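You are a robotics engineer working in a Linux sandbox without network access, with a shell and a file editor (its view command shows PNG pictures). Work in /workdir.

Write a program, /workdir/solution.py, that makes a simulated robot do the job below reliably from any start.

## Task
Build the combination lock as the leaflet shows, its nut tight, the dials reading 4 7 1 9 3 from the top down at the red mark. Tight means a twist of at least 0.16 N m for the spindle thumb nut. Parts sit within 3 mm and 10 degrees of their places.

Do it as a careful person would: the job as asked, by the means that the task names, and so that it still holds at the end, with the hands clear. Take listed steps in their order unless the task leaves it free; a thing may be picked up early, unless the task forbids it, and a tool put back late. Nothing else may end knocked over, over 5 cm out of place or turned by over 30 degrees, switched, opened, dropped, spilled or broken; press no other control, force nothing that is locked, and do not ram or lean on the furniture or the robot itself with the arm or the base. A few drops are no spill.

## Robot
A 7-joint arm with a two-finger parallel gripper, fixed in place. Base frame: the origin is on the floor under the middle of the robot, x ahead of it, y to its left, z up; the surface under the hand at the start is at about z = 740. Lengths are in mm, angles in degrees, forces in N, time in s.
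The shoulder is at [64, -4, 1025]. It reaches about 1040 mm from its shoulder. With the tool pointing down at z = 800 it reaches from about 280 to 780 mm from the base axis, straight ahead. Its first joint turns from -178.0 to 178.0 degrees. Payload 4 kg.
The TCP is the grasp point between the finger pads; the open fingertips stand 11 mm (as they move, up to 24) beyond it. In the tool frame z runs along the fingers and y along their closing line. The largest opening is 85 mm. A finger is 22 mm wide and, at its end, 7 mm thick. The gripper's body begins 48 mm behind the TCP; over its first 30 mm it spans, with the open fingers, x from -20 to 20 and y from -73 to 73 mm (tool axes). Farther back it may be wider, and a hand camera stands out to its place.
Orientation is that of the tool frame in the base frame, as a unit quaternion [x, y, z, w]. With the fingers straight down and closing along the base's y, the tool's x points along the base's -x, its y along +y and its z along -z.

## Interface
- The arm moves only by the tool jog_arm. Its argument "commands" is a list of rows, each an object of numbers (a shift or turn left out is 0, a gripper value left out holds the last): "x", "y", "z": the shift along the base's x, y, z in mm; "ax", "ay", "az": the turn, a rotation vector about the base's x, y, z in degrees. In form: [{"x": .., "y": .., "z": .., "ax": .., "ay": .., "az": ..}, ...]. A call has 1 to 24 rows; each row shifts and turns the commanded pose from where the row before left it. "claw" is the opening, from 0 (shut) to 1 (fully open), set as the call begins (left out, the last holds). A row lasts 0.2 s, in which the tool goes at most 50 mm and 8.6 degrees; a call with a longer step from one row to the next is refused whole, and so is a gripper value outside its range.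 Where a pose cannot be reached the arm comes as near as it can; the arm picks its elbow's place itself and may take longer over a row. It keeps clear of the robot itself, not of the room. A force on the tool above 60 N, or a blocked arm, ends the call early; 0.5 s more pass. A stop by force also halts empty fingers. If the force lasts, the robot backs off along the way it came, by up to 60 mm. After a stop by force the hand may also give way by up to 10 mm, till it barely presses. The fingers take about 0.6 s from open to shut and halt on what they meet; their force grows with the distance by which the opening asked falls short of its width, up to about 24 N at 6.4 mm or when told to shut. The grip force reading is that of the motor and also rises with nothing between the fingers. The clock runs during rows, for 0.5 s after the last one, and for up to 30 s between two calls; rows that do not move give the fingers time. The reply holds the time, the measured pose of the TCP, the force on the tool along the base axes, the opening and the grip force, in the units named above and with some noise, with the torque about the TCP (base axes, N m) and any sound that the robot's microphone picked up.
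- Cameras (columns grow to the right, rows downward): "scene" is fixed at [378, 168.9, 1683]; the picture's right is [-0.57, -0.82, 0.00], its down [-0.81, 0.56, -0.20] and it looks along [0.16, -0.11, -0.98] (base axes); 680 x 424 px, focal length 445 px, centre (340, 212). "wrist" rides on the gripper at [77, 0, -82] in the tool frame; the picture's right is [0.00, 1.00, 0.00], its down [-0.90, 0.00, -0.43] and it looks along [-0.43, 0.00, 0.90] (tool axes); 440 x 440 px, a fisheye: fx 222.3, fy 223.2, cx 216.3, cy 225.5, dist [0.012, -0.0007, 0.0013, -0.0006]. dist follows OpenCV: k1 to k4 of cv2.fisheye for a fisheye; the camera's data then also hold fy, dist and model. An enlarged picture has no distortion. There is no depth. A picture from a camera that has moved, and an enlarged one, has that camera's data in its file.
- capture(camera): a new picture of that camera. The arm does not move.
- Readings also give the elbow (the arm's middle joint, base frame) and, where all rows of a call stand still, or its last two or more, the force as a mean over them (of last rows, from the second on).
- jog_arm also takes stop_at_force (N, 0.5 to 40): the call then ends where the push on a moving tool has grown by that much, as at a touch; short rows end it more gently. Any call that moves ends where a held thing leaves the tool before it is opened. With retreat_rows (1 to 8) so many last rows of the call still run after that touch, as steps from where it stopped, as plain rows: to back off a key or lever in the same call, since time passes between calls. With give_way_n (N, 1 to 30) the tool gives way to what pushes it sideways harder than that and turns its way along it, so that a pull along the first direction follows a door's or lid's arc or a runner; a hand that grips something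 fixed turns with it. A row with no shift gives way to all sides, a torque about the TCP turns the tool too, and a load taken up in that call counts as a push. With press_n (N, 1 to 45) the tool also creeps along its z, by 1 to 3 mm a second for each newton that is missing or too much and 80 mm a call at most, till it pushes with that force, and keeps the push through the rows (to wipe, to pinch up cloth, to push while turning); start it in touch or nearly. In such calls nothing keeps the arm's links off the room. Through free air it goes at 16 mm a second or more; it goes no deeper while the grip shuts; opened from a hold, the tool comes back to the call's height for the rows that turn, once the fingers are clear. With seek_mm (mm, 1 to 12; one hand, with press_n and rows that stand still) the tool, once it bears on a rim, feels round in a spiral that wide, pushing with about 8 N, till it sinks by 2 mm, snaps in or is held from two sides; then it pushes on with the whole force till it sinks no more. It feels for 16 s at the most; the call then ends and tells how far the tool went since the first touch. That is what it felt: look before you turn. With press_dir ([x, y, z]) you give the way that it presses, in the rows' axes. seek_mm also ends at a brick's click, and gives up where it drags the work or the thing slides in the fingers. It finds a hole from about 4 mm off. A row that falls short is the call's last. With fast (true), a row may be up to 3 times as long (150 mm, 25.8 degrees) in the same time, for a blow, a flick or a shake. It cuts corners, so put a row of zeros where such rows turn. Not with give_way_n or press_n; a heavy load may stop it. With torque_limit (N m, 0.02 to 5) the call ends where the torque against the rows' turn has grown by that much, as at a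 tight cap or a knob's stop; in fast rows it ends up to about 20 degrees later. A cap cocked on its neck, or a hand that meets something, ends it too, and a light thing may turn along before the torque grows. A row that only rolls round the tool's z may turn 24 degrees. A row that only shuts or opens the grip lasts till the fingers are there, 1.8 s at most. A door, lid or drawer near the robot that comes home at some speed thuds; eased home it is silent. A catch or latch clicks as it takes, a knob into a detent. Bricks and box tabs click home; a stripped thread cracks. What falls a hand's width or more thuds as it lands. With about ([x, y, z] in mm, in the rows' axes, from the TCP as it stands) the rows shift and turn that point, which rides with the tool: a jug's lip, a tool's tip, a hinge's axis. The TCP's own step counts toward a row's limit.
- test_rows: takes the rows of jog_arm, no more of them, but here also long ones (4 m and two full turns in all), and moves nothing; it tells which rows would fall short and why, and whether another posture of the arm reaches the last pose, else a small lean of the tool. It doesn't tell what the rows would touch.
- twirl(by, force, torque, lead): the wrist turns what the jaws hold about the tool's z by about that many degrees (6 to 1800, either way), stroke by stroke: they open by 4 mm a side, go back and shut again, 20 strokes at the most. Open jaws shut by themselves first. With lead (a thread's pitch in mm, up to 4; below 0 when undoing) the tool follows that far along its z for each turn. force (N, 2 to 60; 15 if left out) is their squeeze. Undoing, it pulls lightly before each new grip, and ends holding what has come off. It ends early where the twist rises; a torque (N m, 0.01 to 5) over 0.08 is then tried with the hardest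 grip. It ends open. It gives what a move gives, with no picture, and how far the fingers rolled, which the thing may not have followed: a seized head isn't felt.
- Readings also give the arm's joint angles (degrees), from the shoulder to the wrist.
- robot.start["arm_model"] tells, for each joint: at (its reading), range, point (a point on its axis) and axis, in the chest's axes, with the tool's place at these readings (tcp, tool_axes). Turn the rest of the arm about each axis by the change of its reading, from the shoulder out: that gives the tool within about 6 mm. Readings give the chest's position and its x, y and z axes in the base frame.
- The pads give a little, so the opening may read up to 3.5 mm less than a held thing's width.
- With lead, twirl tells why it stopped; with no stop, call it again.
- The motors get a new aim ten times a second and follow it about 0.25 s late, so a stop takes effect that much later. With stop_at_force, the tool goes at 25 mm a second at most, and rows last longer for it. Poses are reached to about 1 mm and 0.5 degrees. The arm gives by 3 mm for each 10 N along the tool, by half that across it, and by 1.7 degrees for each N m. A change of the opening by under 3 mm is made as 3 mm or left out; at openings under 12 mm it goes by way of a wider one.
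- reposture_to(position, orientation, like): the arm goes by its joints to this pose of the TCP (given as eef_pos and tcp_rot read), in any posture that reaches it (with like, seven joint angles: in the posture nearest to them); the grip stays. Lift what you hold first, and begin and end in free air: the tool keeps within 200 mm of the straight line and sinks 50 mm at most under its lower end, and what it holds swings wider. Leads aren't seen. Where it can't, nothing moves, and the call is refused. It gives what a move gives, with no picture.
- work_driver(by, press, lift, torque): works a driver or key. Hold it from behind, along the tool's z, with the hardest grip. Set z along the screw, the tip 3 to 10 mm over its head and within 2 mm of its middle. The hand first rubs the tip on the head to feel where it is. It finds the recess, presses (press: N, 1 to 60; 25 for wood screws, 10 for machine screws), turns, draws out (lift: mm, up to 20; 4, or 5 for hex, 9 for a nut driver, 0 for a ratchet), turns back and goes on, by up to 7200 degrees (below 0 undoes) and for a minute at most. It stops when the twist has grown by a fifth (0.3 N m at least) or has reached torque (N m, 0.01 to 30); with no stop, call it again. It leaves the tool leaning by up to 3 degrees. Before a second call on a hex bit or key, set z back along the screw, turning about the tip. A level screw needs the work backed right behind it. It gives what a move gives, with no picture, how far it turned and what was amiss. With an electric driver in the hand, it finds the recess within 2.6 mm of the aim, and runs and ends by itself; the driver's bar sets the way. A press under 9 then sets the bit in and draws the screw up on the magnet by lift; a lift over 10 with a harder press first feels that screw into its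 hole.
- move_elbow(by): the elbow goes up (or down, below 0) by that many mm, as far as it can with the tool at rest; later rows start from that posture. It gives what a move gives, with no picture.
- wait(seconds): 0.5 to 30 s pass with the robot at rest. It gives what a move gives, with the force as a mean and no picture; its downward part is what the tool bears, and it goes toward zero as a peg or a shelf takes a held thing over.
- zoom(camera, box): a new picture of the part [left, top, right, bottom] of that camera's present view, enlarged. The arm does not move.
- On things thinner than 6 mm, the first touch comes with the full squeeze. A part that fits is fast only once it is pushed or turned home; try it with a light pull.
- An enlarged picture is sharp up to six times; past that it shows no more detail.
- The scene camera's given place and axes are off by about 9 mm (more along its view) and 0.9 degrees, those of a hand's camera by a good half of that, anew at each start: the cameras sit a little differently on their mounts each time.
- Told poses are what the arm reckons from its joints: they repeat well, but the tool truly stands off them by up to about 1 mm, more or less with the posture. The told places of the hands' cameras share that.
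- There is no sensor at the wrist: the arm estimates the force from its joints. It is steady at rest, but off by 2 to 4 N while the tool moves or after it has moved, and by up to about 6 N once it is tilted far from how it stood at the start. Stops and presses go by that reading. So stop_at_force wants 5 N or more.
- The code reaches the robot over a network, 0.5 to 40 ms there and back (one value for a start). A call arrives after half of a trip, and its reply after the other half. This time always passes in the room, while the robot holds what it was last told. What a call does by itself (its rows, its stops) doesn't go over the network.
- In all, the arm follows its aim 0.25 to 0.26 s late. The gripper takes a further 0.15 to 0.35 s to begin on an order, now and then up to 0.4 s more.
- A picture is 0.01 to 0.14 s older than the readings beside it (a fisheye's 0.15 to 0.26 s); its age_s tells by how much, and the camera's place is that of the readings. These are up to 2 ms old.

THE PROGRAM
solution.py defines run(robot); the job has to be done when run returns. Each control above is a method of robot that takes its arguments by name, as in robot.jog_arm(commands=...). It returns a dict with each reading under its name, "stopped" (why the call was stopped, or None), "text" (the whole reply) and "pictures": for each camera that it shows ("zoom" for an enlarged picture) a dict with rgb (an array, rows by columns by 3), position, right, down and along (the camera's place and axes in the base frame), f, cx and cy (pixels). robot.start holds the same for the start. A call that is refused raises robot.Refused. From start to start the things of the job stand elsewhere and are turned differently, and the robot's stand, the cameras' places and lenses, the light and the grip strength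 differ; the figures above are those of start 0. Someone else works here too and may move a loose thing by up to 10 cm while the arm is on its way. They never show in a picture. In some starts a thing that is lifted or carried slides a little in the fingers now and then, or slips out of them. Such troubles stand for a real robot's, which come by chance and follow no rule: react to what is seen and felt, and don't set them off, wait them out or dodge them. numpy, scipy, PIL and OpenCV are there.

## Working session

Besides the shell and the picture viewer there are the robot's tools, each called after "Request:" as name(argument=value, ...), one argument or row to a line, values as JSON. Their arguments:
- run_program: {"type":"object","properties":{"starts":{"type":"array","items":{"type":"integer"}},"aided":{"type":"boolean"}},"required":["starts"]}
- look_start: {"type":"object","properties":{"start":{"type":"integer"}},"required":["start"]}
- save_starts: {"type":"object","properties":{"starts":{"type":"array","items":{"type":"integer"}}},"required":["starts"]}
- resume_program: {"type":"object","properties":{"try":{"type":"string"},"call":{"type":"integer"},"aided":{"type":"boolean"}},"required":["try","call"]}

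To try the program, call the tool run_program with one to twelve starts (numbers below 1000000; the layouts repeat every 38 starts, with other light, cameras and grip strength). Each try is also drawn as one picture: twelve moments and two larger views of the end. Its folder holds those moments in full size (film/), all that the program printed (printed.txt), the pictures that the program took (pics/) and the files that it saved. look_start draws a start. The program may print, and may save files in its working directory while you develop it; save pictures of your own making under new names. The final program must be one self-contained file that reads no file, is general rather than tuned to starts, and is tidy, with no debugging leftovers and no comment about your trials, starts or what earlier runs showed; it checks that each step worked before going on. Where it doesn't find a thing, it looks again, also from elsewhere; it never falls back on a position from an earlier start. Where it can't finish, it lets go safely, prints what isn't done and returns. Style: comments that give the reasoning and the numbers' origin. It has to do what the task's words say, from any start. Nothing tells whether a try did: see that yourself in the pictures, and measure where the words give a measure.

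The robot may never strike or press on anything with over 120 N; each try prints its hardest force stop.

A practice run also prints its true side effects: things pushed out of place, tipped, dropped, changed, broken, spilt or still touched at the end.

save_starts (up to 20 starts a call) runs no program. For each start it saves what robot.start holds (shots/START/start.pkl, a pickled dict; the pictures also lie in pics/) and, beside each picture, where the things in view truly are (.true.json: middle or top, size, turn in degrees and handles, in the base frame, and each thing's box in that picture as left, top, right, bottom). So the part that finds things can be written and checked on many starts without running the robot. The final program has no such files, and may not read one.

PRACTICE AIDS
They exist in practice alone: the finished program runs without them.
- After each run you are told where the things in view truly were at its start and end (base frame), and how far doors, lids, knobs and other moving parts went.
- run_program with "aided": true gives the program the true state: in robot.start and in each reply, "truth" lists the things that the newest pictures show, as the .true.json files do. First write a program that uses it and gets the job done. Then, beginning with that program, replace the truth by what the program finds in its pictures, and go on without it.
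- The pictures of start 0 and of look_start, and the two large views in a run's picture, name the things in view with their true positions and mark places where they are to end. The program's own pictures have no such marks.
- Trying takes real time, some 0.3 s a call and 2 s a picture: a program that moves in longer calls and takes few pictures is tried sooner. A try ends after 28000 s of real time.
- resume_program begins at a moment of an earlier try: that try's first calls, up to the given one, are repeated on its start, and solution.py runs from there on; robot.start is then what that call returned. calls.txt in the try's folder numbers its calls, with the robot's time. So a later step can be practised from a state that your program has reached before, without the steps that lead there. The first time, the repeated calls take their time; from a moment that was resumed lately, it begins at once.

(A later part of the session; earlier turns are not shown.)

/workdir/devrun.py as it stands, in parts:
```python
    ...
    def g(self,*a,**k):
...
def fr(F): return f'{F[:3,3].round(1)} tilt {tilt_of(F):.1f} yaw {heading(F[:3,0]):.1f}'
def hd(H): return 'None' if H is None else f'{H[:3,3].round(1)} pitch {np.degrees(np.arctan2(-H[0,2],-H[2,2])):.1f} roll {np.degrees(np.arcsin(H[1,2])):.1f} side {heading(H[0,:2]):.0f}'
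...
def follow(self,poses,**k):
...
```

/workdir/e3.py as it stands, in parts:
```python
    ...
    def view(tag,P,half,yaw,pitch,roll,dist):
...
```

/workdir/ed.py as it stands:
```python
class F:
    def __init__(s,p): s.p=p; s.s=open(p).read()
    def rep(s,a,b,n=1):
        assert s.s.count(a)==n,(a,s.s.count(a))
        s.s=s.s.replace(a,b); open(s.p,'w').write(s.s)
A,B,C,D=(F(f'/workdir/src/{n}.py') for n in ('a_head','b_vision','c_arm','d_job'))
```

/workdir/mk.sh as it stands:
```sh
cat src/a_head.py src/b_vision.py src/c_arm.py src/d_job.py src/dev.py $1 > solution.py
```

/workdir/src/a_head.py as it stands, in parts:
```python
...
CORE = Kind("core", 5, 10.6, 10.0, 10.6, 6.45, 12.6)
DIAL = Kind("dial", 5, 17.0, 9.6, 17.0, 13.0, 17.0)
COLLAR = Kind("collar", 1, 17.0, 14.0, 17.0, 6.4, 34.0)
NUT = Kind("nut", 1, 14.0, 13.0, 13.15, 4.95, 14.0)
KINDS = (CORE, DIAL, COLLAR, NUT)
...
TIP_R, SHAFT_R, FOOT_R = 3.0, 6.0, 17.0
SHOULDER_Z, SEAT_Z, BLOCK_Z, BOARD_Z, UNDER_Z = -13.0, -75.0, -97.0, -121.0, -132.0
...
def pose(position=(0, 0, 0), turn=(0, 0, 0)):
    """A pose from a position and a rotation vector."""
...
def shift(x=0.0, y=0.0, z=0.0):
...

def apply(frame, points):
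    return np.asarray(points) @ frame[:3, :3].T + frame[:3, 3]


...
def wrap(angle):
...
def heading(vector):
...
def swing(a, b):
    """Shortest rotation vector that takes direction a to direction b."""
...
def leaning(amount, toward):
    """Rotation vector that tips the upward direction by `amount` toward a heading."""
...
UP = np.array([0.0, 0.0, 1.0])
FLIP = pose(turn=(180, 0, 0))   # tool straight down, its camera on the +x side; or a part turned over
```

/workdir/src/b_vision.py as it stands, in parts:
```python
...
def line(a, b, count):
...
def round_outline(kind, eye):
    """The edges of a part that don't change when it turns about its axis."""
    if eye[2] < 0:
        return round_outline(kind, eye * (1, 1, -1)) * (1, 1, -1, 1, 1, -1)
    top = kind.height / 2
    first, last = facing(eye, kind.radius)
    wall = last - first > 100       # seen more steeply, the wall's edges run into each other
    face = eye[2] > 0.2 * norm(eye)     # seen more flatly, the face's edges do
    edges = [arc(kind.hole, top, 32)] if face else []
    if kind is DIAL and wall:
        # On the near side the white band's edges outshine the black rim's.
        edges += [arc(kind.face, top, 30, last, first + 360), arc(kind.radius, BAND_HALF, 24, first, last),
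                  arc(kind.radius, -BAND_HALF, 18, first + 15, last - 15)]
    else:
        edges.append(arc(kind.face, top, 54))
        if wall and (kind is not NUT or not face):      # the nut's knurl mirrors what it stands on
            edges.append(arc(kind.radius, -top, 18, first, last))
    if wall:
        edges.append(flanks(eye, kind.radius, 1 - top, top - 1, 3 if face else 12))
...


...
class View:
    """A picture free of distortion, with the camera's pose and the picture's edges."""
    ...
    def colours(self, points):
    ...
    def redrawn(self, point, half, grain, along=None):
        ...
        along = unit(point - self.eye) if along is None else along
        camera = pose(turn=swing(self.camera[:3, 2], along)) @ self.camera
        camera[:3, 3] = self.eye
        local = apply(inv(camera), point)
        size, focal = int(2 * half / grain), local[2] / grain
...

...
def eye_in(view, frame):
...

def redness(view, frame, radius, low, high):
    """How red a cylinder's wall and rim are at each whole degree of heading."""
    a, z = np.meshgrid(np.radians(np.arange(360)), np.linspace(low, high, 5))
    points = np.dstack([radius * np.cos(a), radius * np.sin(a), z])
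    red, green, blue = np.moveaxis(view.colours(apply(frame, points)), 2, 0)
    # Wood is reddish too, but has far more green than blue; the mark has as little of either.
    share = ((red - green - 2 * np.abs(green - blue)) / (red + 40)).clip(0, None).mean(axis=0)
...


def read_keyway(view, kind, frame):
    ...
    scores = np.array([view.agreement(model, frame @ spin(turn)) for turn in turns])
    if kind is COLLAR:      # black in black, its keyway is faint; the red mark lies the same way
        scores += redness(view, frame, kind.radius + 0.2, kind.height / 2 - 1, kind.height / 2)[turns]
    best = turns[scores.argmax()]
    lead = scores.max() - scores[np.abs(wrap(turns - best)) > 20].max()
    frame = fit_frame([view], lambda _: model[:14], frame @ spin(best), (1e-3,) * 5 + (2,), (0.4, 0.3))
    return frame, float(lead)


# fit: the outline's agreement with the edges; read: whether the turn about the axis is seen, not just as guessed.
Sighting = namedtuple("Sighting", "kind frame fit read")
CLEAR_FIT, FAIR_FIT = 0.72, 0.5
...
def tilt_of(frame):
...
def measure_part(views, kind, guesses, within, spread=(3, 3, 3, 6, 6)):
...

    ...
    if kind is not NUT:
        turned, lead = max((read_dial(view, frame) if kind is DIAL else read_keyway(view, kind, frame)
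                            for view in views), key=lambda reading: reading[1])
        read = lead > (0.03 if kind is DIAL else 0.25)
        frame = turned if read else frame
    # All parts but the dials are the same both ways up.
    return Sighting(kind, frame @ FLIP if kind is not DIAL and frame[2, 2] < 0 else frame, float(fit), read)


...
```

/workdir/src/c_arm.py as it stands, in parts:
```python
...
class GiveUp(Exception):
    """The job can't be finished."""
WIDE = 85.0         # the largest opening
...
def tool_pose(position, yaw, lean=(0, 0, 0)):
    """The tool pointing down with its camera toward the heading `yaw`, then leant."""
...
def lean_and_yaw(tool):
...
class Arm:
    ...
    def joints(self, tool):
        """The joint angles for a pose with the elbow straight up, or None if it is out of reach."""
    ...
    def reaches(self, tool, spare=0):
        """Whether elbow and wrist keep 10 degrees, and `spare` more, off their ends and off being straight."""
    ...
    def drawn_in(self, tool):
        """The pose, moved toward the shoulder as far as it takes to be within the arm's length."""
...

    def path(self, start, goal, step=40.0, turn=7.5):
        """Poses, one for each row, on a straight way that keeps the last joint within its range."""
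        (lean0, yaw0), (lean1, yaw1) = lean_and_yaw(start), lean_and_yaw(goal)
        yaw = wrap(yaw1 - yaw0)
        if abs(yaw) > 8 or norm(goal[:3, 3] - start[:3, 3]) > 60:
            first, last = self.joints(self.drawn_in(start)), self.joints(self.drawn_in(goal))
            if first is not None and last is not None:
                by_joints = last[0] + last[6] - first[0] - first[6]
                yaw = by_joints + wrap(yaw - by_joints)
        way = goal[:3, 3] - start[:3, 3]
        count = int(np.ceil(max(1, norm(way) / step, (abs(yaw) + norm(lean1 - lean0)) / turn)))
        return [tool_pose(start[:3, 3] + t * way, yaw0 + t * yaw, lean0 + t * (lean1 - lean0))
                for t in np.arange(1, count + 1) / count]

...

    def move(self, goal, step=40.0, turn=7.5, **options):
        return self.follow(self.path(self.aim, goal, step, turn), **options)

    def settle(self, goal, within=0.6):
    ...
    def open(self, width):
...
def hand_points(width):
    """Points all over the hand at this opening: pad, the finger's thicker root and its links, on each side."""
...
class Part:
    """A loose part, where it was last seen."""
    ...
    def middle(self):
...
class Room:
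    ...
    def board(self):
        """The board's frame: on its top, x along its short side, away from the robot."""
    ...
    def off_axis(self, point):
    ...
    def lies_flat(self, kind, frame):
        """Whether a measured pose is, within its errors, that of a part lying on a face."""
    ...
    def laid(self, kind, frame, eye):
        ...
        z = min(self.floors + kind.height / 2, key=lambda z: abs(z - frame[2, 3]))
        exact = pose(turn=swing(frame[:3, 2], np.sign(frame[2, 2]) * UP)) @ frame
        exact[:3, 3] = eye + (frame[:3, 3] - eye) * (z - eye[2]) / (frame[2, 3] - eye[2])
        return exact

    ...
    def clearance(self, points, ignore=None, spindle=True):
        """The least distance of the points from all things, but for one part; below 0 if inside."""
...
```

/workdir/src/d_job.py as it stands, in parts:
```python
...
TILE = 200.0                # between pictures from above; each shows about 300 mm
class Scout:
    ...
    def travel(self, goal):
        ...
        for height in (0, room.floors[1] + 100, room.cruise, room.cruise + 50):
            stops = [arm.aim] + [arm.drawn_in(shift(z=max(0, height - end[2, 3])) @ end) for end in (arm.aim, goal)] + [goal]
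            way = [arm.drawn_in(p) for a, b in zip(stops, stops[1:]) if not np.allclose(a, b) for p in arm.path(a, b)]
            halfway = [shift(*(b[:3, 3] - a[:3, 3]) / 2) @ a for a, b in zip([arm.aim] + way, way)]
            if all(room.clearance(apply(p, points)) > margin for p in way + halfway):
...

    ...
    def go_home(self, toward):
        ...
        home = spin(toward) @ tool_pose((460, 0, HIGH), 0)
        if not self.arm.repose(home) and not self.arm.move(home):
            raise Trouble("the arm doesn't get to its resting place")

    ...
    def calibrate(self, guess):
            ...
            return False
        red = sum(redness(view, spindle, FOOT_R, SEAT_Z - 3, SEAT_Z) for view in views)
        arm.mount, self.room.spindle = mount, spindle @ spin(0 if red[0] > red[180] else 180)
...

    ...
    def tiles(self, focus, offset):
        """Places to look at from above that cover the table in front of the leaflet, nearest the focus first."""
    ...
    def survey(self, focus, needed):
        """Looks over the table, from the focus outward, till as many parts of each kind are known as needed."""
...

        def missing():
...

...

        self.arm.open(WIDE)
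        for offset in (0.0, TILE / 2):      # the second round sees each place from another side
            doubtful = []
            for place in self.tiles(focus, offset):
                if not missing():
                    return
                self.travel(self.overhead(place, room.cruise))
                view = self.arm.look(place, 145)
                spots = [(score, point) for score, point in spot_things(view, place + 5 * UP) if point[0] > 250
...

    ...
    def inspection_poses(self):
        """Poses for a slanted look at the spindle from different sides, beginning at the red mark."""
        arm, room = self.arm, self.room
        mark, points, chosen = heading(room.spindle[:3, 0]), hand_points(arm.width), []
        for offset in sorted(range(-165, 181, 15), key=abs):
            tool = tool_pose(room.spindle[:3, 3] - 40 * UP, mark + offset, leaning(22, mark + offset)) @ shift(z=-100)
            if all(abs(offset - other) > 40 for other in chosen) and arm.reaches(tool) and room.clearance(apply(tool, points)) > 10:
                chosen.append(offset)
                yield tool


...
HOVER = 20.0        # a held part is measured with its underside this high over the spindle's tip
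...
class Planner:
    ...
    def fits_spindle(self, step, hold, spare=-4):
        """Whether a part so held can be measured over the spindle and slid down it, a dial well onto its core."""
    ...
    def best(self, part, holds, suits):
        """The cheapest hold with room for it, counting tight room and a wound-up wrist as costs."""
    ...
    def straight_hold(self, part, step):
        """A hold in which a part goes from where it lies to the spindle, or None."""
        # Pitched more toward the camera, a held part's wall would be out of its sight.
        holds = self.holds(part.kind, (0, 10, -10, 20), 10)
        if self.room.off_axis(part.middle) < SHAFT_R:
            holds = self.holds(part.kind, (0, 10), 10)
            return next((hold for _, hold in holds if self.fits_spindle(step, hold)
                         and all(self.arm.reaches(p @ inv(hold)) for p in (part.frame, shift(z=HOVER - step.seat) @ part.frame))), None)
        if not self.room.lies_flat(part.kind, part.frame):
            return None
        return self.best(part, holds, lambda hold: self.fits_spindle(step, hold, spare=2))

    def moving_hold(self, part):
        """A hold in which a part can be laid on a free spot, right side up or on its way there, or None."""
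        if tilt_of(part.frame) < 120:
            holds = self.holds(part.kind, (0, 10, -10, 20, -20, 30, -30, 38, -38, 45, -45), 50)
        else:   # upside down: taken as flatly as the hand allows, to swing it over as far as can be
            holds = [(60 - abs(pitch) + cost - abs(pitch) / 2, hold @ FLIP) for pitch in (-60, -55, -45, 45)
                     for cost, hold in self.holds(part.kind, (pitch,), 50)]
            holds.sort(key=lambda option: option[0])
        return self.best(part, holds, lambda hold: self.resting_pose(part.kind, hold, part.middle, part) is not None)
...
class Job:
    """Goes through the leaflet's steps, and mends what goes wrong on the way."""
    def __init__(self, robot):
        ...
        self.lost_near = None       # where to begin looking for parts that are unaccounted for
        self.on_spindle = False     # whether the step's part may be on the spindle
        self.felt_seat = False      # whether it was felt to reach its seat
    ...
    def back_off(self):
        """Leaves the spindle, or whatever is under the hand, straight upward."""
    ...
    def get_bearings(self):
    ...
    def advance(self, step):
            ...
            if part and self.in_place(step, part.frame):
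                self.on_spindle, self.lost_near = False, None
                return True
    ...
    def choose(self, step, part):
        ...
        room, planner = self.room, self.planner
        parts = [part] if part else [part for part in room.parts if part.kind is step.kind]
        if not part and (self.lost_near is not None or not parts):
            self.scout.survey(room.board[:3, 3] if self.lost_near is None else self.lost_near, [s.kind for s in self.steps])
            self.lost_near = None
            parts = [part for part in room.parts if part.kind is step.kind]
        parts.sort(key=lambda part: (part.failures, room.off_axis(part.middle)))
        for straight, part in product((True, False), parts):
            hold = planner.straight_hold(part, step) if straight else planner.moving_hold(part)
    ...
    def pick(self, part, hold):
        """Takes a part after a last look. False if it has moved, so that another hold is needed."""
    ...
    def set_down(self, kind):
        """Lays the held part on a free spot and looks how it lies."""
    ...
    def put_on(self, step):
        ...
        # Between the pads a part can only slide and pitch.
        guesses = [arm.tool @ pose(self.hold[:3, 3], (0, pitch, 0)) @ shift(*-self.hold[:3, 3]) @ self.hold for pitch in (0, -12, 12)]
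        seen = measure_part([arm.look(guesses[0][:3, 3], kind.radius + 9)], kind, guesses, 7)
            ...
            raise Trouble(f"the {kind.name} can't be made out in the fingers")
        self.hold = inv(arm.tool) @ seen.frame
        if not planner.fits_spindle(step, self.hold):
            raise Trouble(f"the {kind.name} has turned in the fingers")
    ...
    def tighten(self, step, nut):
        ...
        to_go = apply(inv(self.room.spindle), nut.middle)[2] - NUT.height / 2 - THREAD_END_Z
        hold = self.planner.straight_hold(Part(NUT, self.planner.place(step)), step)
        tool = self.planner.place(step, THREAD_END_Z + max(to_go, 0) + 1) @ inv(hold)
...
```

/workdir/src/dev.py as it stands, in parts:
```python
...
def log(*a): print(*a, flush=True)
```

View /tmp/a.png

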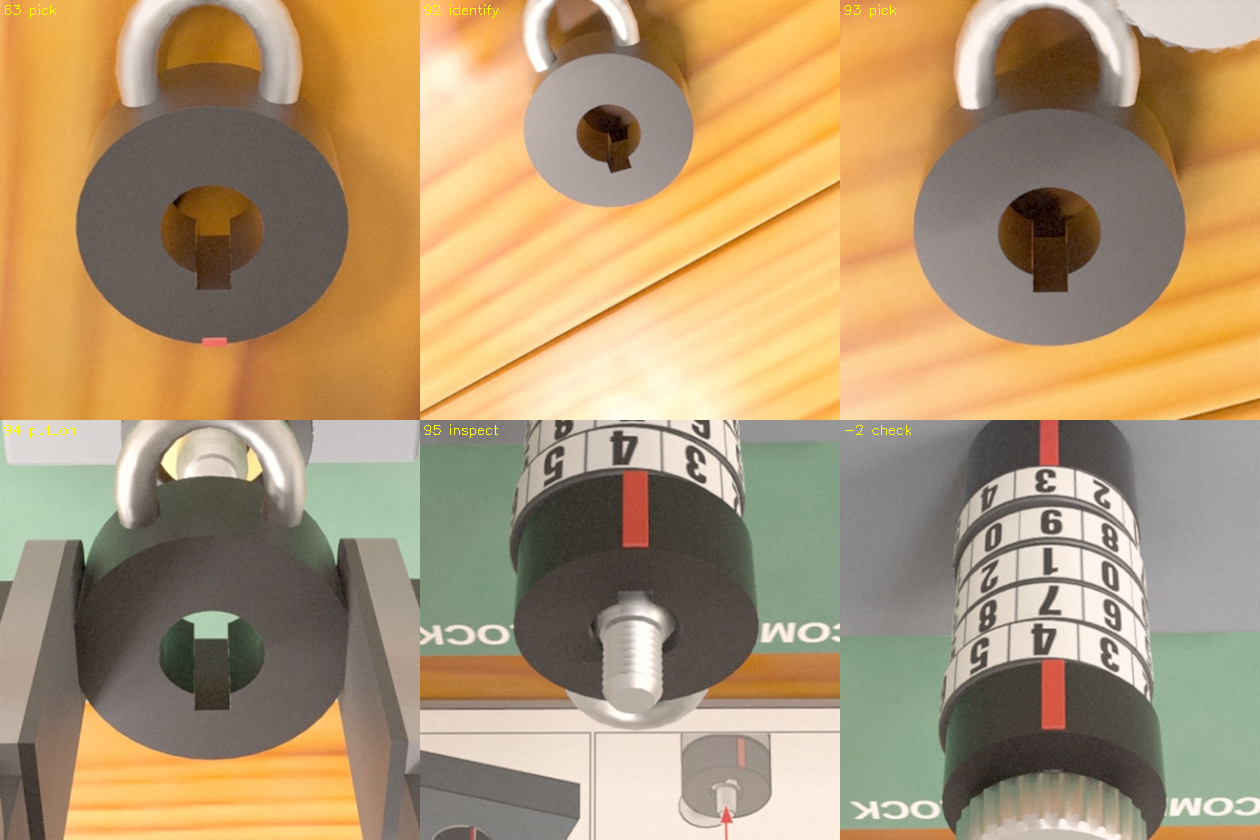

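```bash
cd /workdir && ./brief.sh runs/018_start2 | tail -42 | cut -c1-200; for s in 9 15; do grep -B4 -A3 "has turned" runs/018_start$s/log.txt | cut -c1-220; done; grep -B3 -A6 "didn't close" runs/018_start8/log.txt | cut -c1-220;  grep -B2 -A6 "Slipped" runs/018_start3/log.txt runs/018_start5/log.txt -h | cut -c1-260
```

```text
=== runs/018_start2
    calibrate True [659.6 170.6 870.7] tilt 0.0 yaw 179.8 [0.7s]
  find_leaflet 174.0 [0.1s]
    survey 12 parts [39.5s]
  choose core 1 [740.  133.3 754.7]  pitch -0.0 side 90
    see#[100] core [660.  170.4 802.1] tilt 0.6 yaw 179.5 fit 0.57 True [-0.4  0.2  1.4  0.   0.6 -0.3]
  choose dial 1 (at 3) [637.9  36.6 754.5]  pitch -0.0 side 144
    short [660.9 171.5 830.6] to [660.5 171.3 823.9] [-0.5, 0.8, 1.2]  [22.0, 54.6, 13.7, 60.4, -11.4, 66.9, -153.6]
    seek ok
  choose core 2 [670.5 278.5 754.7]  pitch -0.0 side -90
  choose dial 2 (at 9) [743.   25.5 754.5]  pitch -0.0 side 36
  choose core 3 [788.4 133.6 754.7]  pitch -10.0 side -90
    see#[112] core [661.1 170.7 820.6] tilt 0.9 yaw 177.3 fit 0.57 True [-1.4 -0.  -0.1  0.2  0.8 -2.5]
  choose dial 3 (at 1) [525.6  51.7 754.5]  pitch -0.0 side -144
    short [659.1 170.1 849.6] to [658.7 170.6 841.1] [-3.4, -2.2, 13.0]  [28.5, 53.3, 28.4, 63.0, -24.1, 68.0, -1.9]
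    seek ok
  choose core 4 [597.9 344.3 754.7]  pitch -0.0 side 90
    see#[118] core [660.1 169.8 830.8] tilt 0.2 yaw 179.1 fit 0.58 True [-0.5  0.8  0.1  0.   0.2 -0.7]
  choose dial 4 (at 7) [659.7 -29.5 754.5]  pitch -0.0 side -72
    short [660.9 171.  859.6] to [660.1 171.  850.7] [-0.4, 0.8, 1.1]  [19.0, 52.8, 7.4, 57.8, -5.9, 70.7, -157.0]
    seek ok
  choose core 5 [787.6 357.6 754.7]  pitch 20.0 side -90
  choose dial 5 (at 4) [464.3 -77.4 743.5]  pitch -0.0 side 0
    short [660.5 170.7 869.6] to [659.8 170.9 860.6] [1.1, -1.0, 1.4]  [25.7, 51.5, 22.7, 61.0, -18.8, 69.7, 30.4]
    seek ok
  inspect [ 1.8 -0.5  0.5 -0.4 -0.5 -0.8] [0.1s]
  choose end collar [535.6 231.2 756.7]  pitch -0.0 side 180
  choose thumb nut [446.8 115.3 745.2]  pitch -0.0 side 36
    twirl 360 0.25 False rolled 360.0 None [660.  171.  891.2] [0.0s]
    see#[133] nut [659.8 170.3 873.4] tilt 0.1 yaw 179.8 fit 0.79 True [-0.2  0.4  6.2  0.  -0.1 -0. ]
    twirl 900 0.25 False rolled 900.0 None [659.9 170.3 890.8] [0.1s]
  tighten False [0.1s]
    see#[134] nut [660.5 170.2 870. ] tilt 0.1 yaw 179.8 fit 0.81 True [-0.9  0.4  2.7  0.   0.1  0. ]
  inspect [-0.9  0.4 -5.1  0.   0.1  0. ] [0.1s]
    twirl 792 0.25 False rolled 792.0 None [659.5 171.7 887.3] [0.1s]
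  tighten False [0.1s]
  inspect [-0.3  0.5 -7.2  0.1 -0.2 -0. ] [0.1s]
    twirl 450 0.25 True rolled 98.0 the twist at the wrist rose to the torque asked for [659.1 171.1 888.1] [0.0s]
    twirl 90 0.25 True rolled 0.0 the twist at the wrist rose to the torque asked for [658.8 171.4 888.1] [0.0s]
  tighten True [0.1s]
  check [] [0.1s]

  choose dial 1 (at 3) [604.  100.  755.6] tilt 0.0 yaw -33.2 hold [ 0.   0.  20.7] pitch -0.0 roll -0.0 side 36 goes 2 [0.0s]
    see#[32] dial [604.6 100.2 756.6] tilt 0.5 yaw -33.1 fit 0.88 True [ 0.4  0.5  1.  -0.3  0.4  0.1]
  pick True w 32.4 t 155.9 q [12.2, 47.2, 3.7, 81.8, -3.8, 51.2, -4.7] [0.1s]
    see#[33] dial [609.9 219.3 901.1] tilt 0.5 yaw 72.6 fit 0.76 True [ 0.2  0.1  4.4 -0.2  0.3  0.6]
  put_on RAISED Trouble('the dial has turned in the fingers') | stopped: None w 32.4 at [610.  219.1 917.4] t 160.8 [12.0, 46.3, -21.0, 63.1, 15.7, 73.3, 76.5]
  back_off 162.0 [0.0s]
      see#[34] dial [509.7 129.2 756.2] tilt 0.3 yaw -30.8 fit 0.83 True 
      see#[34] nut [508.9 129.2 753.4] tilt 1.3 yaw 0.0 fit 0.57 True 
  choose dial 2 (at 9) [752.8 195.4 754.9] tilt 0.0 yaw -34.7 hold [-3.   0.  22.1] pitch -10.0 roll -0.0 side 36 goes 2 [0.0s]
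    see#[42] dial [753.6 195.2 755.7] tilt 1.1 yaw -34.7 fit 0.84 True [ 0.8  0.3  0.7 -0.7  0.8 -0.1]
  pick True w 32.4 t 278.5 q [18.0, 61.9, 3.5, 49.3, -0.7, 59.2, -15.1] [0.1s]
    see#[43] dial [659.  270.4 895.2] tilt 1.5 yaw -145.4 fit 0.73 True [ 0.3 -0.2 -0.3 -0.4  1.6 -0.8]
  put_on RAISED Trouble('the dial has turned in the fingers') | stopped: None w 32.4 at [659.7 271.3 917.8] t 283.9 [30.8, 65.6, 21.5, 20.5, -12.0, 102.0, -131.0]
  back_off 285.1 [0.0s]
      see#[44] dial [559.6 360.6 755.7] tilt 0.9 yaw 0.7 fit 0.88 True 
      see#[44] collar [556.8 358.7 748.7] tilt 5.8 yaw -0.1 fit 0.62 False 
  inspect [-0.4  0.6  0.4 -0.3  0.   0.5] [0.2s]
  choose dial 4 (at 7) [708.9 -91.9 755.6] tilt 0.0 yaw -77.1 hold [ 0.   0.  20.7] pitch -0.0 roll -0.0 side 72 goes 2 [0.0s]
    see#[53] dial [709.7 -91.7 756.8] tilt 0.7 yaw -77.4 fit 0.89 True [-0.   0.9  1.2 -0.6  0.2 -0.3]
  pick RAISED Trouble("the fingers didn't close on the dial") | stopped: None w 46.5 at [709.5 -91.5 776.5] t 430.7 [1.5, 63.0, 24.8, 54.7, -24.0, 66.2, 14.9]
  back_off 434.8 [0.0s]
  choose dial 4 (at 7) [497.7 -93.9 755.6] tilt 0.0 yaw 140.7 hold [ 0.   0.  20.7] pitch -0.0 roll -0.0 side -144 goes 2 [0.0s]
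    see#[54] dial [498.6 -93.9 756.5] tilt 0.9 yaw 140.9 fit 0.89 True [-0.7 -0.5  0.9  0.7 -0.5  0.2]
  pick True w 32.4 t 446.8 q [4.8, 38.6, 25.2, 105.8, -23.9, 40.6, 30.4] [0.1s]
    see#[55] dial [609.5 120.9 897.2] tilt 1.1 yaw -72.9 fit 0.74 True [-0.3 -0.3  0.5  0.6 -1.  -0.2]
  put_on [ 0.4 -0.  20.2] pitch -1.2 roll 0.1 side -144 [0.2s]
  choose core 3 [684.7 403.9 755.2] tilt 0.0 yaw -26.4 hold [-3.   0.  22.7] pitch -10.0 roll -0.0 side 90 goes 2 [0.0s]
    see#[49] core [685.3 404.  755.9] tilt 0.4 yaw -26.4 fit 0.89 True [ 0.5  0.4  0.8 -0.3 -0.3 -0. ]
  pick RAISED Slipped('the part slipped out of the fingers') | stopped: stopped in row 6: the held thing left the tool; the commanded pose is now the measured one w 0.0 at [684.3 400.4 804.8] t 320.9 [30.1, 68.0, -0.8, 35.3, -5.0, 68.3, 34.9]
  back_off 326.3 [0.0s]
        see#[51] core [685.1 401.4 754.4] tilt 1.6 yaw -28.9 fit 0.90 True 
        see#[51] nut [687.9 399.5 744.7] tilt 7.2 yaw 0.2 fit 0.55 True 
      identify [686. 400. 755.] -> 8 [0.2s]
    survey 8 parts [0.3s]
  choose core 3 [684.7 401.7 755.2] tilt 0.0 yaw -28.9 hold [-3.   0.  22.7] pitch -10.0 roll -0.0 side 90 goes 2 [0.3s]
--
    see#[58] dial [600.9 -42.6 756.5] tilt 0.7 yaw -124.8 fit 0.86 True [-0.2 -0.1  0.7 -0.6 -0.3 -0.2]
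  pick True w 32.4 t 536.3 q [-1.4, 46.0, 5.6, 84.6, -5.3, 49.6, -8.0] [0.1s]
  put_on RAISED Slipped('the part slipped out of the fingers') | stopped: stopped in row 18: the held thing left the tool; the commanded pose is now the measured one w 0.0 at [607.3  84.7 926.9] t 540.2 [-0.5, 40.0, -17.3, 72.8, 12.1, 69.0, 60.6]
  back_off 543.5 [0.0s]
        see#[60] dial [606.2  71.7 756.2] tilt 0.6 yaw -39.7 fit 0.85 True 
        see#[60] collar [605.6  71.3 753. ] tilt 1.1 yaw 0.0 fit 0.62 False 
        see#[60] nut [605.9  71.7 754.3] tilt 0.9 yaw 0.0 fit 0.55 True 
      identify [607.  71. 756.] -> 3 [0.2s]
    survey 3 parts [0.4s]
```

```bash
cd /workdir && cat >> off.py <<'EOF'
def load(r):
    return pickle.load(open(r+'/data.pkl','rb'))
def vw(d): return View(cv2.imdecode(d['jpg'],1),d['tool']@d['mount'],d['f'],d['c'])
KIND={k.name:k for k in KINDS}
RUNS=lambda pat='01[5-9]*|0[2-9]*': sorted(r for p in pat.split('|') for r in glob.glob('runs/'+p) if os.path.exists(r+'/log.txt'))
EOF
cat > t9.py <<'EOF'
exec(open('off.py').read())
ims=[]
for r in RUNS():
    D=load(r); row=[]
    for i,d in enumerate(D):
        for c in d.get('calls',[]):
            if c['kind']=='collar' and c['fit']>0.63 and c['read']:
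                v=vw(d); F=c['frame']
                x,y=np.meshgrid(np.arange(13,20,0.1),np.arange(-3.5,3.5,0.1))
                col=v.colours(apply(F,np.dstack([x,y,np.full(x.shape,7.0)])))
                im=cv2.resize(col.astype(np.uint8)[...,::-1],(84,84)); cv2.line(im,(48,0),(48,10),(0,255,255)); cv2.putText(im,f'{r[-2:]} {d["tag"][:3]}',(0,80),0,0.35,(0,255,0)); ims.append(im)
                R,G,Bl=np.moveaxis(col,2,0); red=((R-G-2*np.abs(G-Bl))/(R+40)).clip(0,None)
                prof=red[25:45].mean(0)
                row.append(f'{d["tag"][:3]} eye{heading(eye_in(v,F)):.0f}: {prof[30:37].mean():.2f}')
    print(r,' | '.join(row))
while len(ims)%14: ims.append(ims[0]*0)
cv2.imwrite('/tmp/a.png',np.vstack([np.hstack(ims[k:k+14]) for k in range(0,len(ims),14)]))
EOF
python t9.py
```

```text
runs/015_start0 ide eye-60: 0.39 | pic eye-9: 0.47 | put eye-8: 0.46 | ins eye-2: 0.45
runs/016_start15 ide eye133: 0.36
runs/016_start18 ide eye103: 0.47 | pic eye-163: 0.47 | ide eye-176: 0.48 | pic eye179: 0.49 | put eye180: 0.42
runs/016_start6 ide eye139: 0.39 | pic eye168: 0.41 | put eye169: 0.32 | ins eye-3: 0.45
runs/016_start7 ide eye134: 0.40 | pic eye-173: 0.43 | put eye-173: 0.39 | ins eye3: 0.45
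runs/018_start1 ide eye-9: 0.44 | ide eye58: 0.42 | ide eye-70: 0.30 | ide eye-70: 0.31 | pic eye-1: 0.46 | ide eye-1: 0.47 | pic eye-9: 0.50 | put eye-7: 0.51 | ins eye-1: 0.51
runs/018_start10 ide eye106: 0.48 | pic eye-0: 0.48 | put eye1: 0.50 | ins eye-1: 0.46
runs/018_start11 ide eye40: 0.48 | pic eye-2: 0.43 | put eye-2: 0.48 | ins eye-2: 0.47
runs/018_start15 ide eye133: 0.36 | pic eye92: 0.38 | ide eye93: 0.41 | pic eye176: 0.39 | put eye178: 0.37 | ins eye-3: 0.44
runs/018_start19 ide eye-92: 0.43 | pic eye179: 0.25 | put eye179: 0.40 | ins eye-2: 0.46
runs/018_start2 ide eye162: 0.43 | pic eye176: 0.42 | put eye177: 0.36 | ins eye-3: 0.45
runs/018_start3 ide eye-52: 0.42 | pic eye0: 0.47 | put eye-3: 0.48 | ins eye-3: 0.47
runs/018_start4 ide eye121: 0.42 | pic eye179: 0.42 | ide eye160: 0.04 | pic eye180: 0.03 | put eye-180: 0.03 | ins eye-1: 0.01
runs/018_start5 ide eye108: 0.40 | pic eye-17: 0.43 | put eye-16: 0.47 | ins eye-1: 0.46
runs/018_start6 ide eye139: 0.39 | pic eye169: 0.42 | put eye169: 0.30 | ins eye-2: 0.45
runs/018_start8 ide eye-23: 0.37 | pic eye-2: 0.44 | ins eye1: 0.44
runs/018_start9 ide eye-112: 0.40 | pic eye-179: 0.26 | put eye-177: 0.36 | ins eye-1: 0.48
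```

View /tmp/a.png

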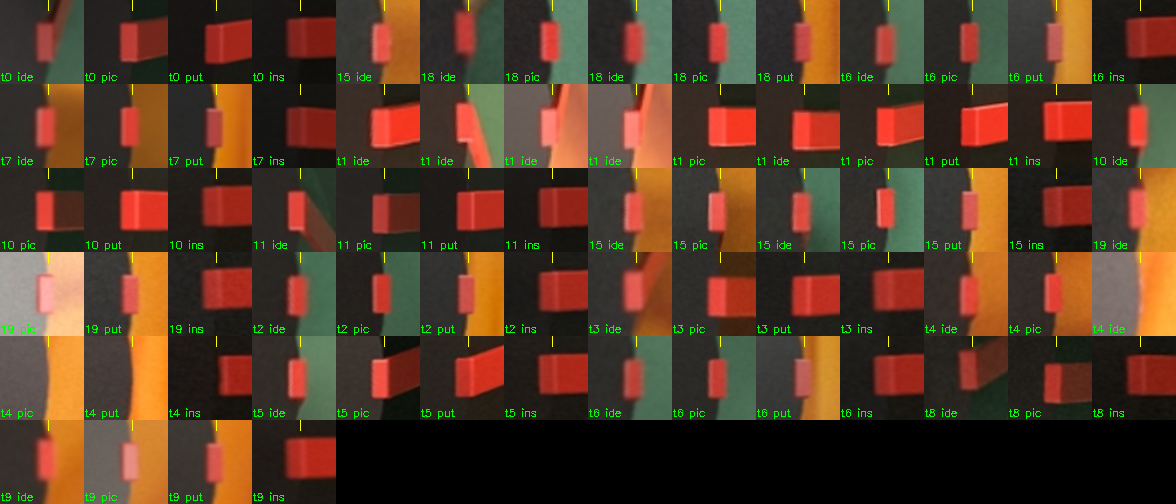

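```bash
cd /workdir && python - <<'EOF'
exec(open('/workdir/ed.py').read())
B.rep('''def redness(view, frame, radius, low, high):
    """How red a cylinder's wall and rim are at each whole degree of heading."""
    a, z = np.meshgrid(np.radians(np.arange(360)), np.linspace(low, high, 5))
    points = np.dstack([radius * np.cos(a), radius * np.sin(a), z])
    red, green, blue = np.moveaxis(view.colours(apply(frame, points)), 2, 0)
''','''def redness(view, frame, radii, heights):
    """How red a band round the axis is at each whole degree of heading; the band runs between two circles."""
    a, r, z = np.radians(np.arange(360)), np.linspace(*radii, 5)[:, None], np.linspace(*heights, 5)[:, None]
    red, green, blue = np.moveaxis(view.colours(apply(frame, np.dstack([r * np.cos(a), r * np.sin(a), z + 0 * a]))), 2, 0)
''')
B.rep('''    if kind is COLLAR:      # black in black, its keyway is faint; the red mark lies the same way
        scores += redness(view, frame, kind.radius + 0.2, kind.height / 2 - 1, kind.height / 2)[turns]
''','''    top = kind.height / 2
    if kind is COLLAR:      # black in black, its keyway is faint; the red mark lies the same way
        scores += redness(view, frame, (kind.radius + 0.2,) * 2, (top - 1, top))[turns]
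''')
B.rep('''(0.4, 0.3))
    return frame, float(lead)
''','''(0.4, 0.3))
    # The mark reaches 1 mm onto the collar's upper face alone; there it scores 0.25 even in glare.
    if kind is COLLAR and redness(view, frame, (kind.radius - 1, kind.radius - 0.4), (top, top))[0] < 0.12:
        frame = frame @ FLIP
    return frame, float(lead)
''')
B.rep('''    # All parts but the dials are the same both ways up.
    return Sighting(kind, frame @ FLIP if kind is not DIAL and frame[2, 2] < 0 else frame, float(fit), read)''',
'''    # Cores and the nut are the same both ways up.
    return Sighting(kind, frame @ FLIP if kind in (CORE, NUT) and frame[2, 2] < 0 else frame, float(fit), read)''')
D.rep("redness(view, spindle, FOOT_R, SEAT_Z - 3, SEAT_Z)","redness(view, spindle, (FOOT_R, FOOT_R), (SEAT_Z - 3, SEAT_Z))")
C.rep('''    def path(self, start, goal, step=40.0, turn=7.5):
        """Poses, one for each row, on a straight way that keeps the last joint within its range."""
        (lean0, yaw0), (lean1, yaw1) = lean_and_yaw(start), lean_and_yaw(goal)
        yaw = wrap(yaw1 - yaw0)
        if abs(yaw) > 8 or norm(goal[:3, 3] - start[:3, 3]) > 60:
            first, last = self.joints(self.drawn_in(start)), self.joints(self.drawn_in(goal))
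            if first is not None and last is not None:
                by_joints = last[0] + last[6] - first[0] - first[6]
                yaw = by_joints + wrap(yaw - by_joints)
        way = goal[:3, 3] - start[:3, 3]
        count = int(np.ceil(max(1, norm(way) / step, (abs(yaw) + norm(lean1 - lean0)) / turn)))
''','''    def path(self, start, goal, step=40.0, unwind=False):
        """Poses, one for each row, on a straight way; to unwind is to turn the way that the last joint allows."""
        (lean0, yaw0), (lean1, yaw1) = lean_and_yaw(start), lean_and_yaw(goal)
        yaw = wrap(yaw1 - yaw0)
        if unwind:
            first, last = self.joints(self.drawn_in(start)), self.joints(self.drawn_in(goal))
            wound = self.reading["joint angles"][6]
            by_joints = last[0] + last[6] - first[0] - wound - wrap(first[6] - wound)
            yaw = by_joints + wrap(yaw - by_joints)
        way = goal[:3, 3] - start[:3, 3]
        count = int(np.ceil(max(1, norm(way) / step, (abs(yaw) + norm(lean1 - lean0)) / 7.5)))     # a row may turn 8.6
''')
C.rep('''    def move(self, goal, step=40.0, turn=7.5, **options):
        return self.follow(self.path(self.aim, goal, step, turn), **options)
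''','''    def move(self, goal, step=40.0, unwind=False, **options):
        return self.follow(self.path(self.aim, goal, step, unwind), **options)
''')
D.rep('''            stops = [arm.aim] + [arm.drawn_in(shift(z=max(0, height - end[2, 3])) @ end) for end in (arm.aim, goal)] + [goal]
            way = [arm.drawn_in(p) for a, b in zip(stops, stops[1:]) if not np.allclose(a, b) for p in arm.path(a, b)]
''','''            up, over = (arm.drawn_in(shift(z=max(0, height - end[2, 3])) @ end) for end in (arm.aim, goal))
            way = [arm.drawn_in(p) for p in arm.path(arm.aim, up) + arm.path(up, over, unwind=True) + arm.path(over, goal)]
''')
D.rep("not self.arm.move(home):","not self.arm.move(home, unwind=True):")
D.rep('''        """Poses for a slanted look at the spindle from different sides, beginning at the red mark."""
        arm, room = self.arm, self.room
        mark, points, chosen = heading(room.spindle[:3, 0]), hand_points(arm.width), []
        for offset in sorted(range(-165, 181, 15), key=abs):
            tool = tool_pose(room.spindle[:3, 3] - 40 * UP, mark + offset, leaning(22, mark + offset)) @ shift(z=-100)
            if all(abs(offset - other) > 40 for other in chosen) and arm.reaches(tool) and room.clearance(apply(tool, points)) > 10:
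''','''        """Poses for a slanted look at the spindle from different sides, the nearest to the hand's first."""
        arm, room = self.arm, self.room
        yaw, points, chosen = lean_and_yaw(arm.tool)[1], hand_points(arm.width), []
        for offset in sorted(range(-165, 181, 15), key=abs):
            tool = tool_pose(room.spindle[:3, 3] - 40 * UP, yaw + offset, leaning(22, yaw + offset)) @ shift(z=-100)
            if all(abs(offset - other) > 40 for other in chosen) and arm.reaches(tool, 8) and room.clearance(apply(tool, points)) > 10:
''')
D.rep('''        # Pitched more toward the camera, a held part's wall would be out of its sight.
        holds = self.holds(part.kind, (0, 10, -10, 20), 10)
        if self.room.off_axis(part.middle) < SHAFT_R:
            holds = self.holds(part.kind, (0, 10), 10)
            return next((hold for _, hold in holds if self.fits_spindle(step, hold)
                         and all(self.arm.reaches(p @ inv(hold)) for p in (part.frame, shift(z=HOVER - step.seat) @ part.frame))), None)
        if not self.room.lies_flat(part.kind, part.frame):
            return None
        return self.best(part, holds, lambda hold: self.fits_spindle(step, hold, spare=2))
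''','''        if not self.room.lies_flat(part.kind, part.frame):
            return None
        # Pitched more toward the camera, a held part's wall would be out of its sight.
        return self.best(part, self.holds(part.kind, (0, 10, -10, 20), 10), lambda hold: self.fits_spindle(step, hold, 2))

    def spindle_hold(self, part, step):
        """A hold for a part that sits on the spindle, with the last joint as free to turn as can be, or None."""
        lifted = shift(z=self.place(step, HOVER)[2, 3] - part.middle[2]) @ part.frame
        options = [(cost + abs(self.arm.joints(lifted @ inv(hold))[6]) / 10, hold) for cost, hold in self.holds(part.kind, (0, 10), 10)
                   if self.arm.reaches(lifted @ inv(hold)) and self.arm.reaches(part.frame @ inv(hold)) and self.fits_spindle(step, hold)]
        return min(options, key=lambda option: option[0], default=(0, None))[1]
''')
D.rep('''        parts = [part] if part else [part for part in room.parts if part.kind is step.kind]
        if not part and (self.lost_near is not None or not parts):
            self.scout.survey(room.board[:3, 3] if self.lost_near is None else self.lost_near, [s.kind for s in self.steps])
            self.lost_near = None
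            parts = [part for part in room.parts if part.kind is step.kind]
        parts.sort(key=lambda part: (part.failures, room.off_axis(part.middle)))
''','''        if part:
            hold = planner.spindle_hold(part, step)
            if hold is None:
                raise GiveUp(f"the {step.kind.name} sits wrongly on the spindle and can't be taken off")
            return part, hold, 2
        self.scout.survey(self.lost_near, [later.kind for later in self.steps])
        parts = sorted((part for part in room.parts if part.kind is step.kind),
                       key=lambda part: (part.failures, room.off_axis(part.middle)))
''')
D.rep("self.on_spindle, self.lost_near = False, None","self.on_spindle = False")
D.rep('''        self.arm.open(WIDE)
        for offset in (0.0, TILE / 2):      # the second round sees each place from another side
            doubtful = []
            for place in self.tiles(focus, offset):
                if not missing():
                    return
''','''        for offset in (0.0, TILE / 2):      # the second round sees each place from another side
            doubtful = []
            for place in self.tiles(focus, offset):
                if not missing():
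                    return
                self.arm.open(WIDE)
''')
D.rep("hold = self.planner.straight_hold(Part(NUT, self.planner.place(step)), step)","hold = self.planner.spindle_hold(Part(NUT, self.planner.place(step)), step)")
D.rep('''        self.hold = inv(arm.tool) @ seen.frame
''','''        # One picture tells a tilt no better than to 2 degrees, so a smaller one is taken as none.
        tilt = swing(seen.frame[:3, 2], guesses[0][:3, 2])
        self.hold = inv(arm.tool) @ (turned(seen.frame, tilt) if norm(tilt) < 2.5 else seen.frame)
''')
A.rep('''def apply(frame, points):''','''def turned(frame, turn):
    """A pose turned about its own origin by a rotation vector in base axes."""
    return pose(frame[:3, 3], turn) @ shift(*-frame[:3, 3]) @ frame


def apply(frame, points):''')
D.rep("guesses = [arm.tool @ pose(self.hold[:3, 3], (0, pitch, 0)) @ shift(*-self.hold[:3, 3]) @ self.hold for pitch in (0, -12, 12)]",
      "guesses = [arm.tool @ turned(self.hold, (0, pitch, 0)) for pitch in (0, -12, 12)]")
C.rep('''        exact = pose(turn=swing(frame[:3, 2], np.sign(frame[2, 2]) * UP)) @ frame
''','''        exact = turned(frame, swing(frame[:3, 2], np.sign(frame[2, 2]) * UP))
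''')
B.rep('''        camera = pose(turn=swing(self.camera[:3, 2], along)) @ self.camera
        camera[:3, 3] = self.eye
''','''        camera = turned(self.camera, swing(self.camera[:3, 2], along))
''')
B.rep('''        turned, lead = max(''','''        reading, lead = max(''')
B.rep("frame = turned if read else frame","frame = reading if read else frame")
EOF
cat > e13.py <<'EOF'
# flipping experiment
LIE=[False]
_mp2=measure_part
def measure_part(views,kind,guesses,*a):
    lie=LIE[0] and kind in (DIAL,COLLAR)
    r=_mp2(views,kind,[g@FLIP for g in guesses] if lie else guesses,*a)
    return r._replace(frame=r.frame@FLIP) if lie else r
def _run(robot):
    job=Job(robot); job.get_bearings(); room=job.room; need=[s.kind for s in job.steps]
    job.scout.survey(job.lost_near,need)
    def right(kind,part):
        for n in range(7):
            print(kind.name,'lie',LIE[0],fr(part.frame),'t',job.arm.reading['clock'])
            if room.lies_flat(kind,part.frame) and tilt_of(part.frame)<10: return part
            hold=job.planner.moving_hold(part); print('   hold',hd(hold))
            if hold is None: return None
            try:
                if not job.pick(part,hold): continue
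                job.set_down(kind)
            except Trouble as e: print('   trouble',e); job.back_off()
            job.scout.survey(job.lost_near,need)
            part=min([p for p in room.parts if p.kind is kind],key=lambda p:norm(p.middle-job.lost_near))
    for kind in (DIAL,COLLAR):
        part=min([p for p in room.parts if p.kind is kind],key=lambda p:room.off_axis(p.middle))
        for lie in (True,False):
            LIE[0]=lie; part.frame=part.frame@FLIP
            part=right(kind,part)
            if part is None: break
    for kind in (CORE,NUT):
        part=min([p for p in room.parts if p.kind is kind],key=lambda p:room.off_axis(p.middle))
        part.frame=part.frame@FLIP; hold=job.planner.moving_hold(part); part.frame=part.frame@FLIP
        print(kind.name,hd(hold))
        if job.pick(part,hold@FLIP):
            job.hold=hold; job.set_down(kind); job.scout.survey(job.lost_near,need)
            right(kind,min([p for p in room.parts if p.kind is kind],key=lambda p:norm(p.middle-job.lost_near)))
EOF
cat devrun.py e13.py > /tmp/x.py; sh mk.sh /tmp/x.py; python -c "import solution"; python t8.py | head -3
```

```text
0 0.3 -0 -0 -0 -0 -0 -0 -0 -0 -0 -0 -0 -0
1 0.3 -0 -0 -10 -0 -0 -0 -0 -0 20 -0 10 -0
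2 0.3 -0 -0 -10 -0 -0 -0 -0 -0 20 -0 -0 -0
```

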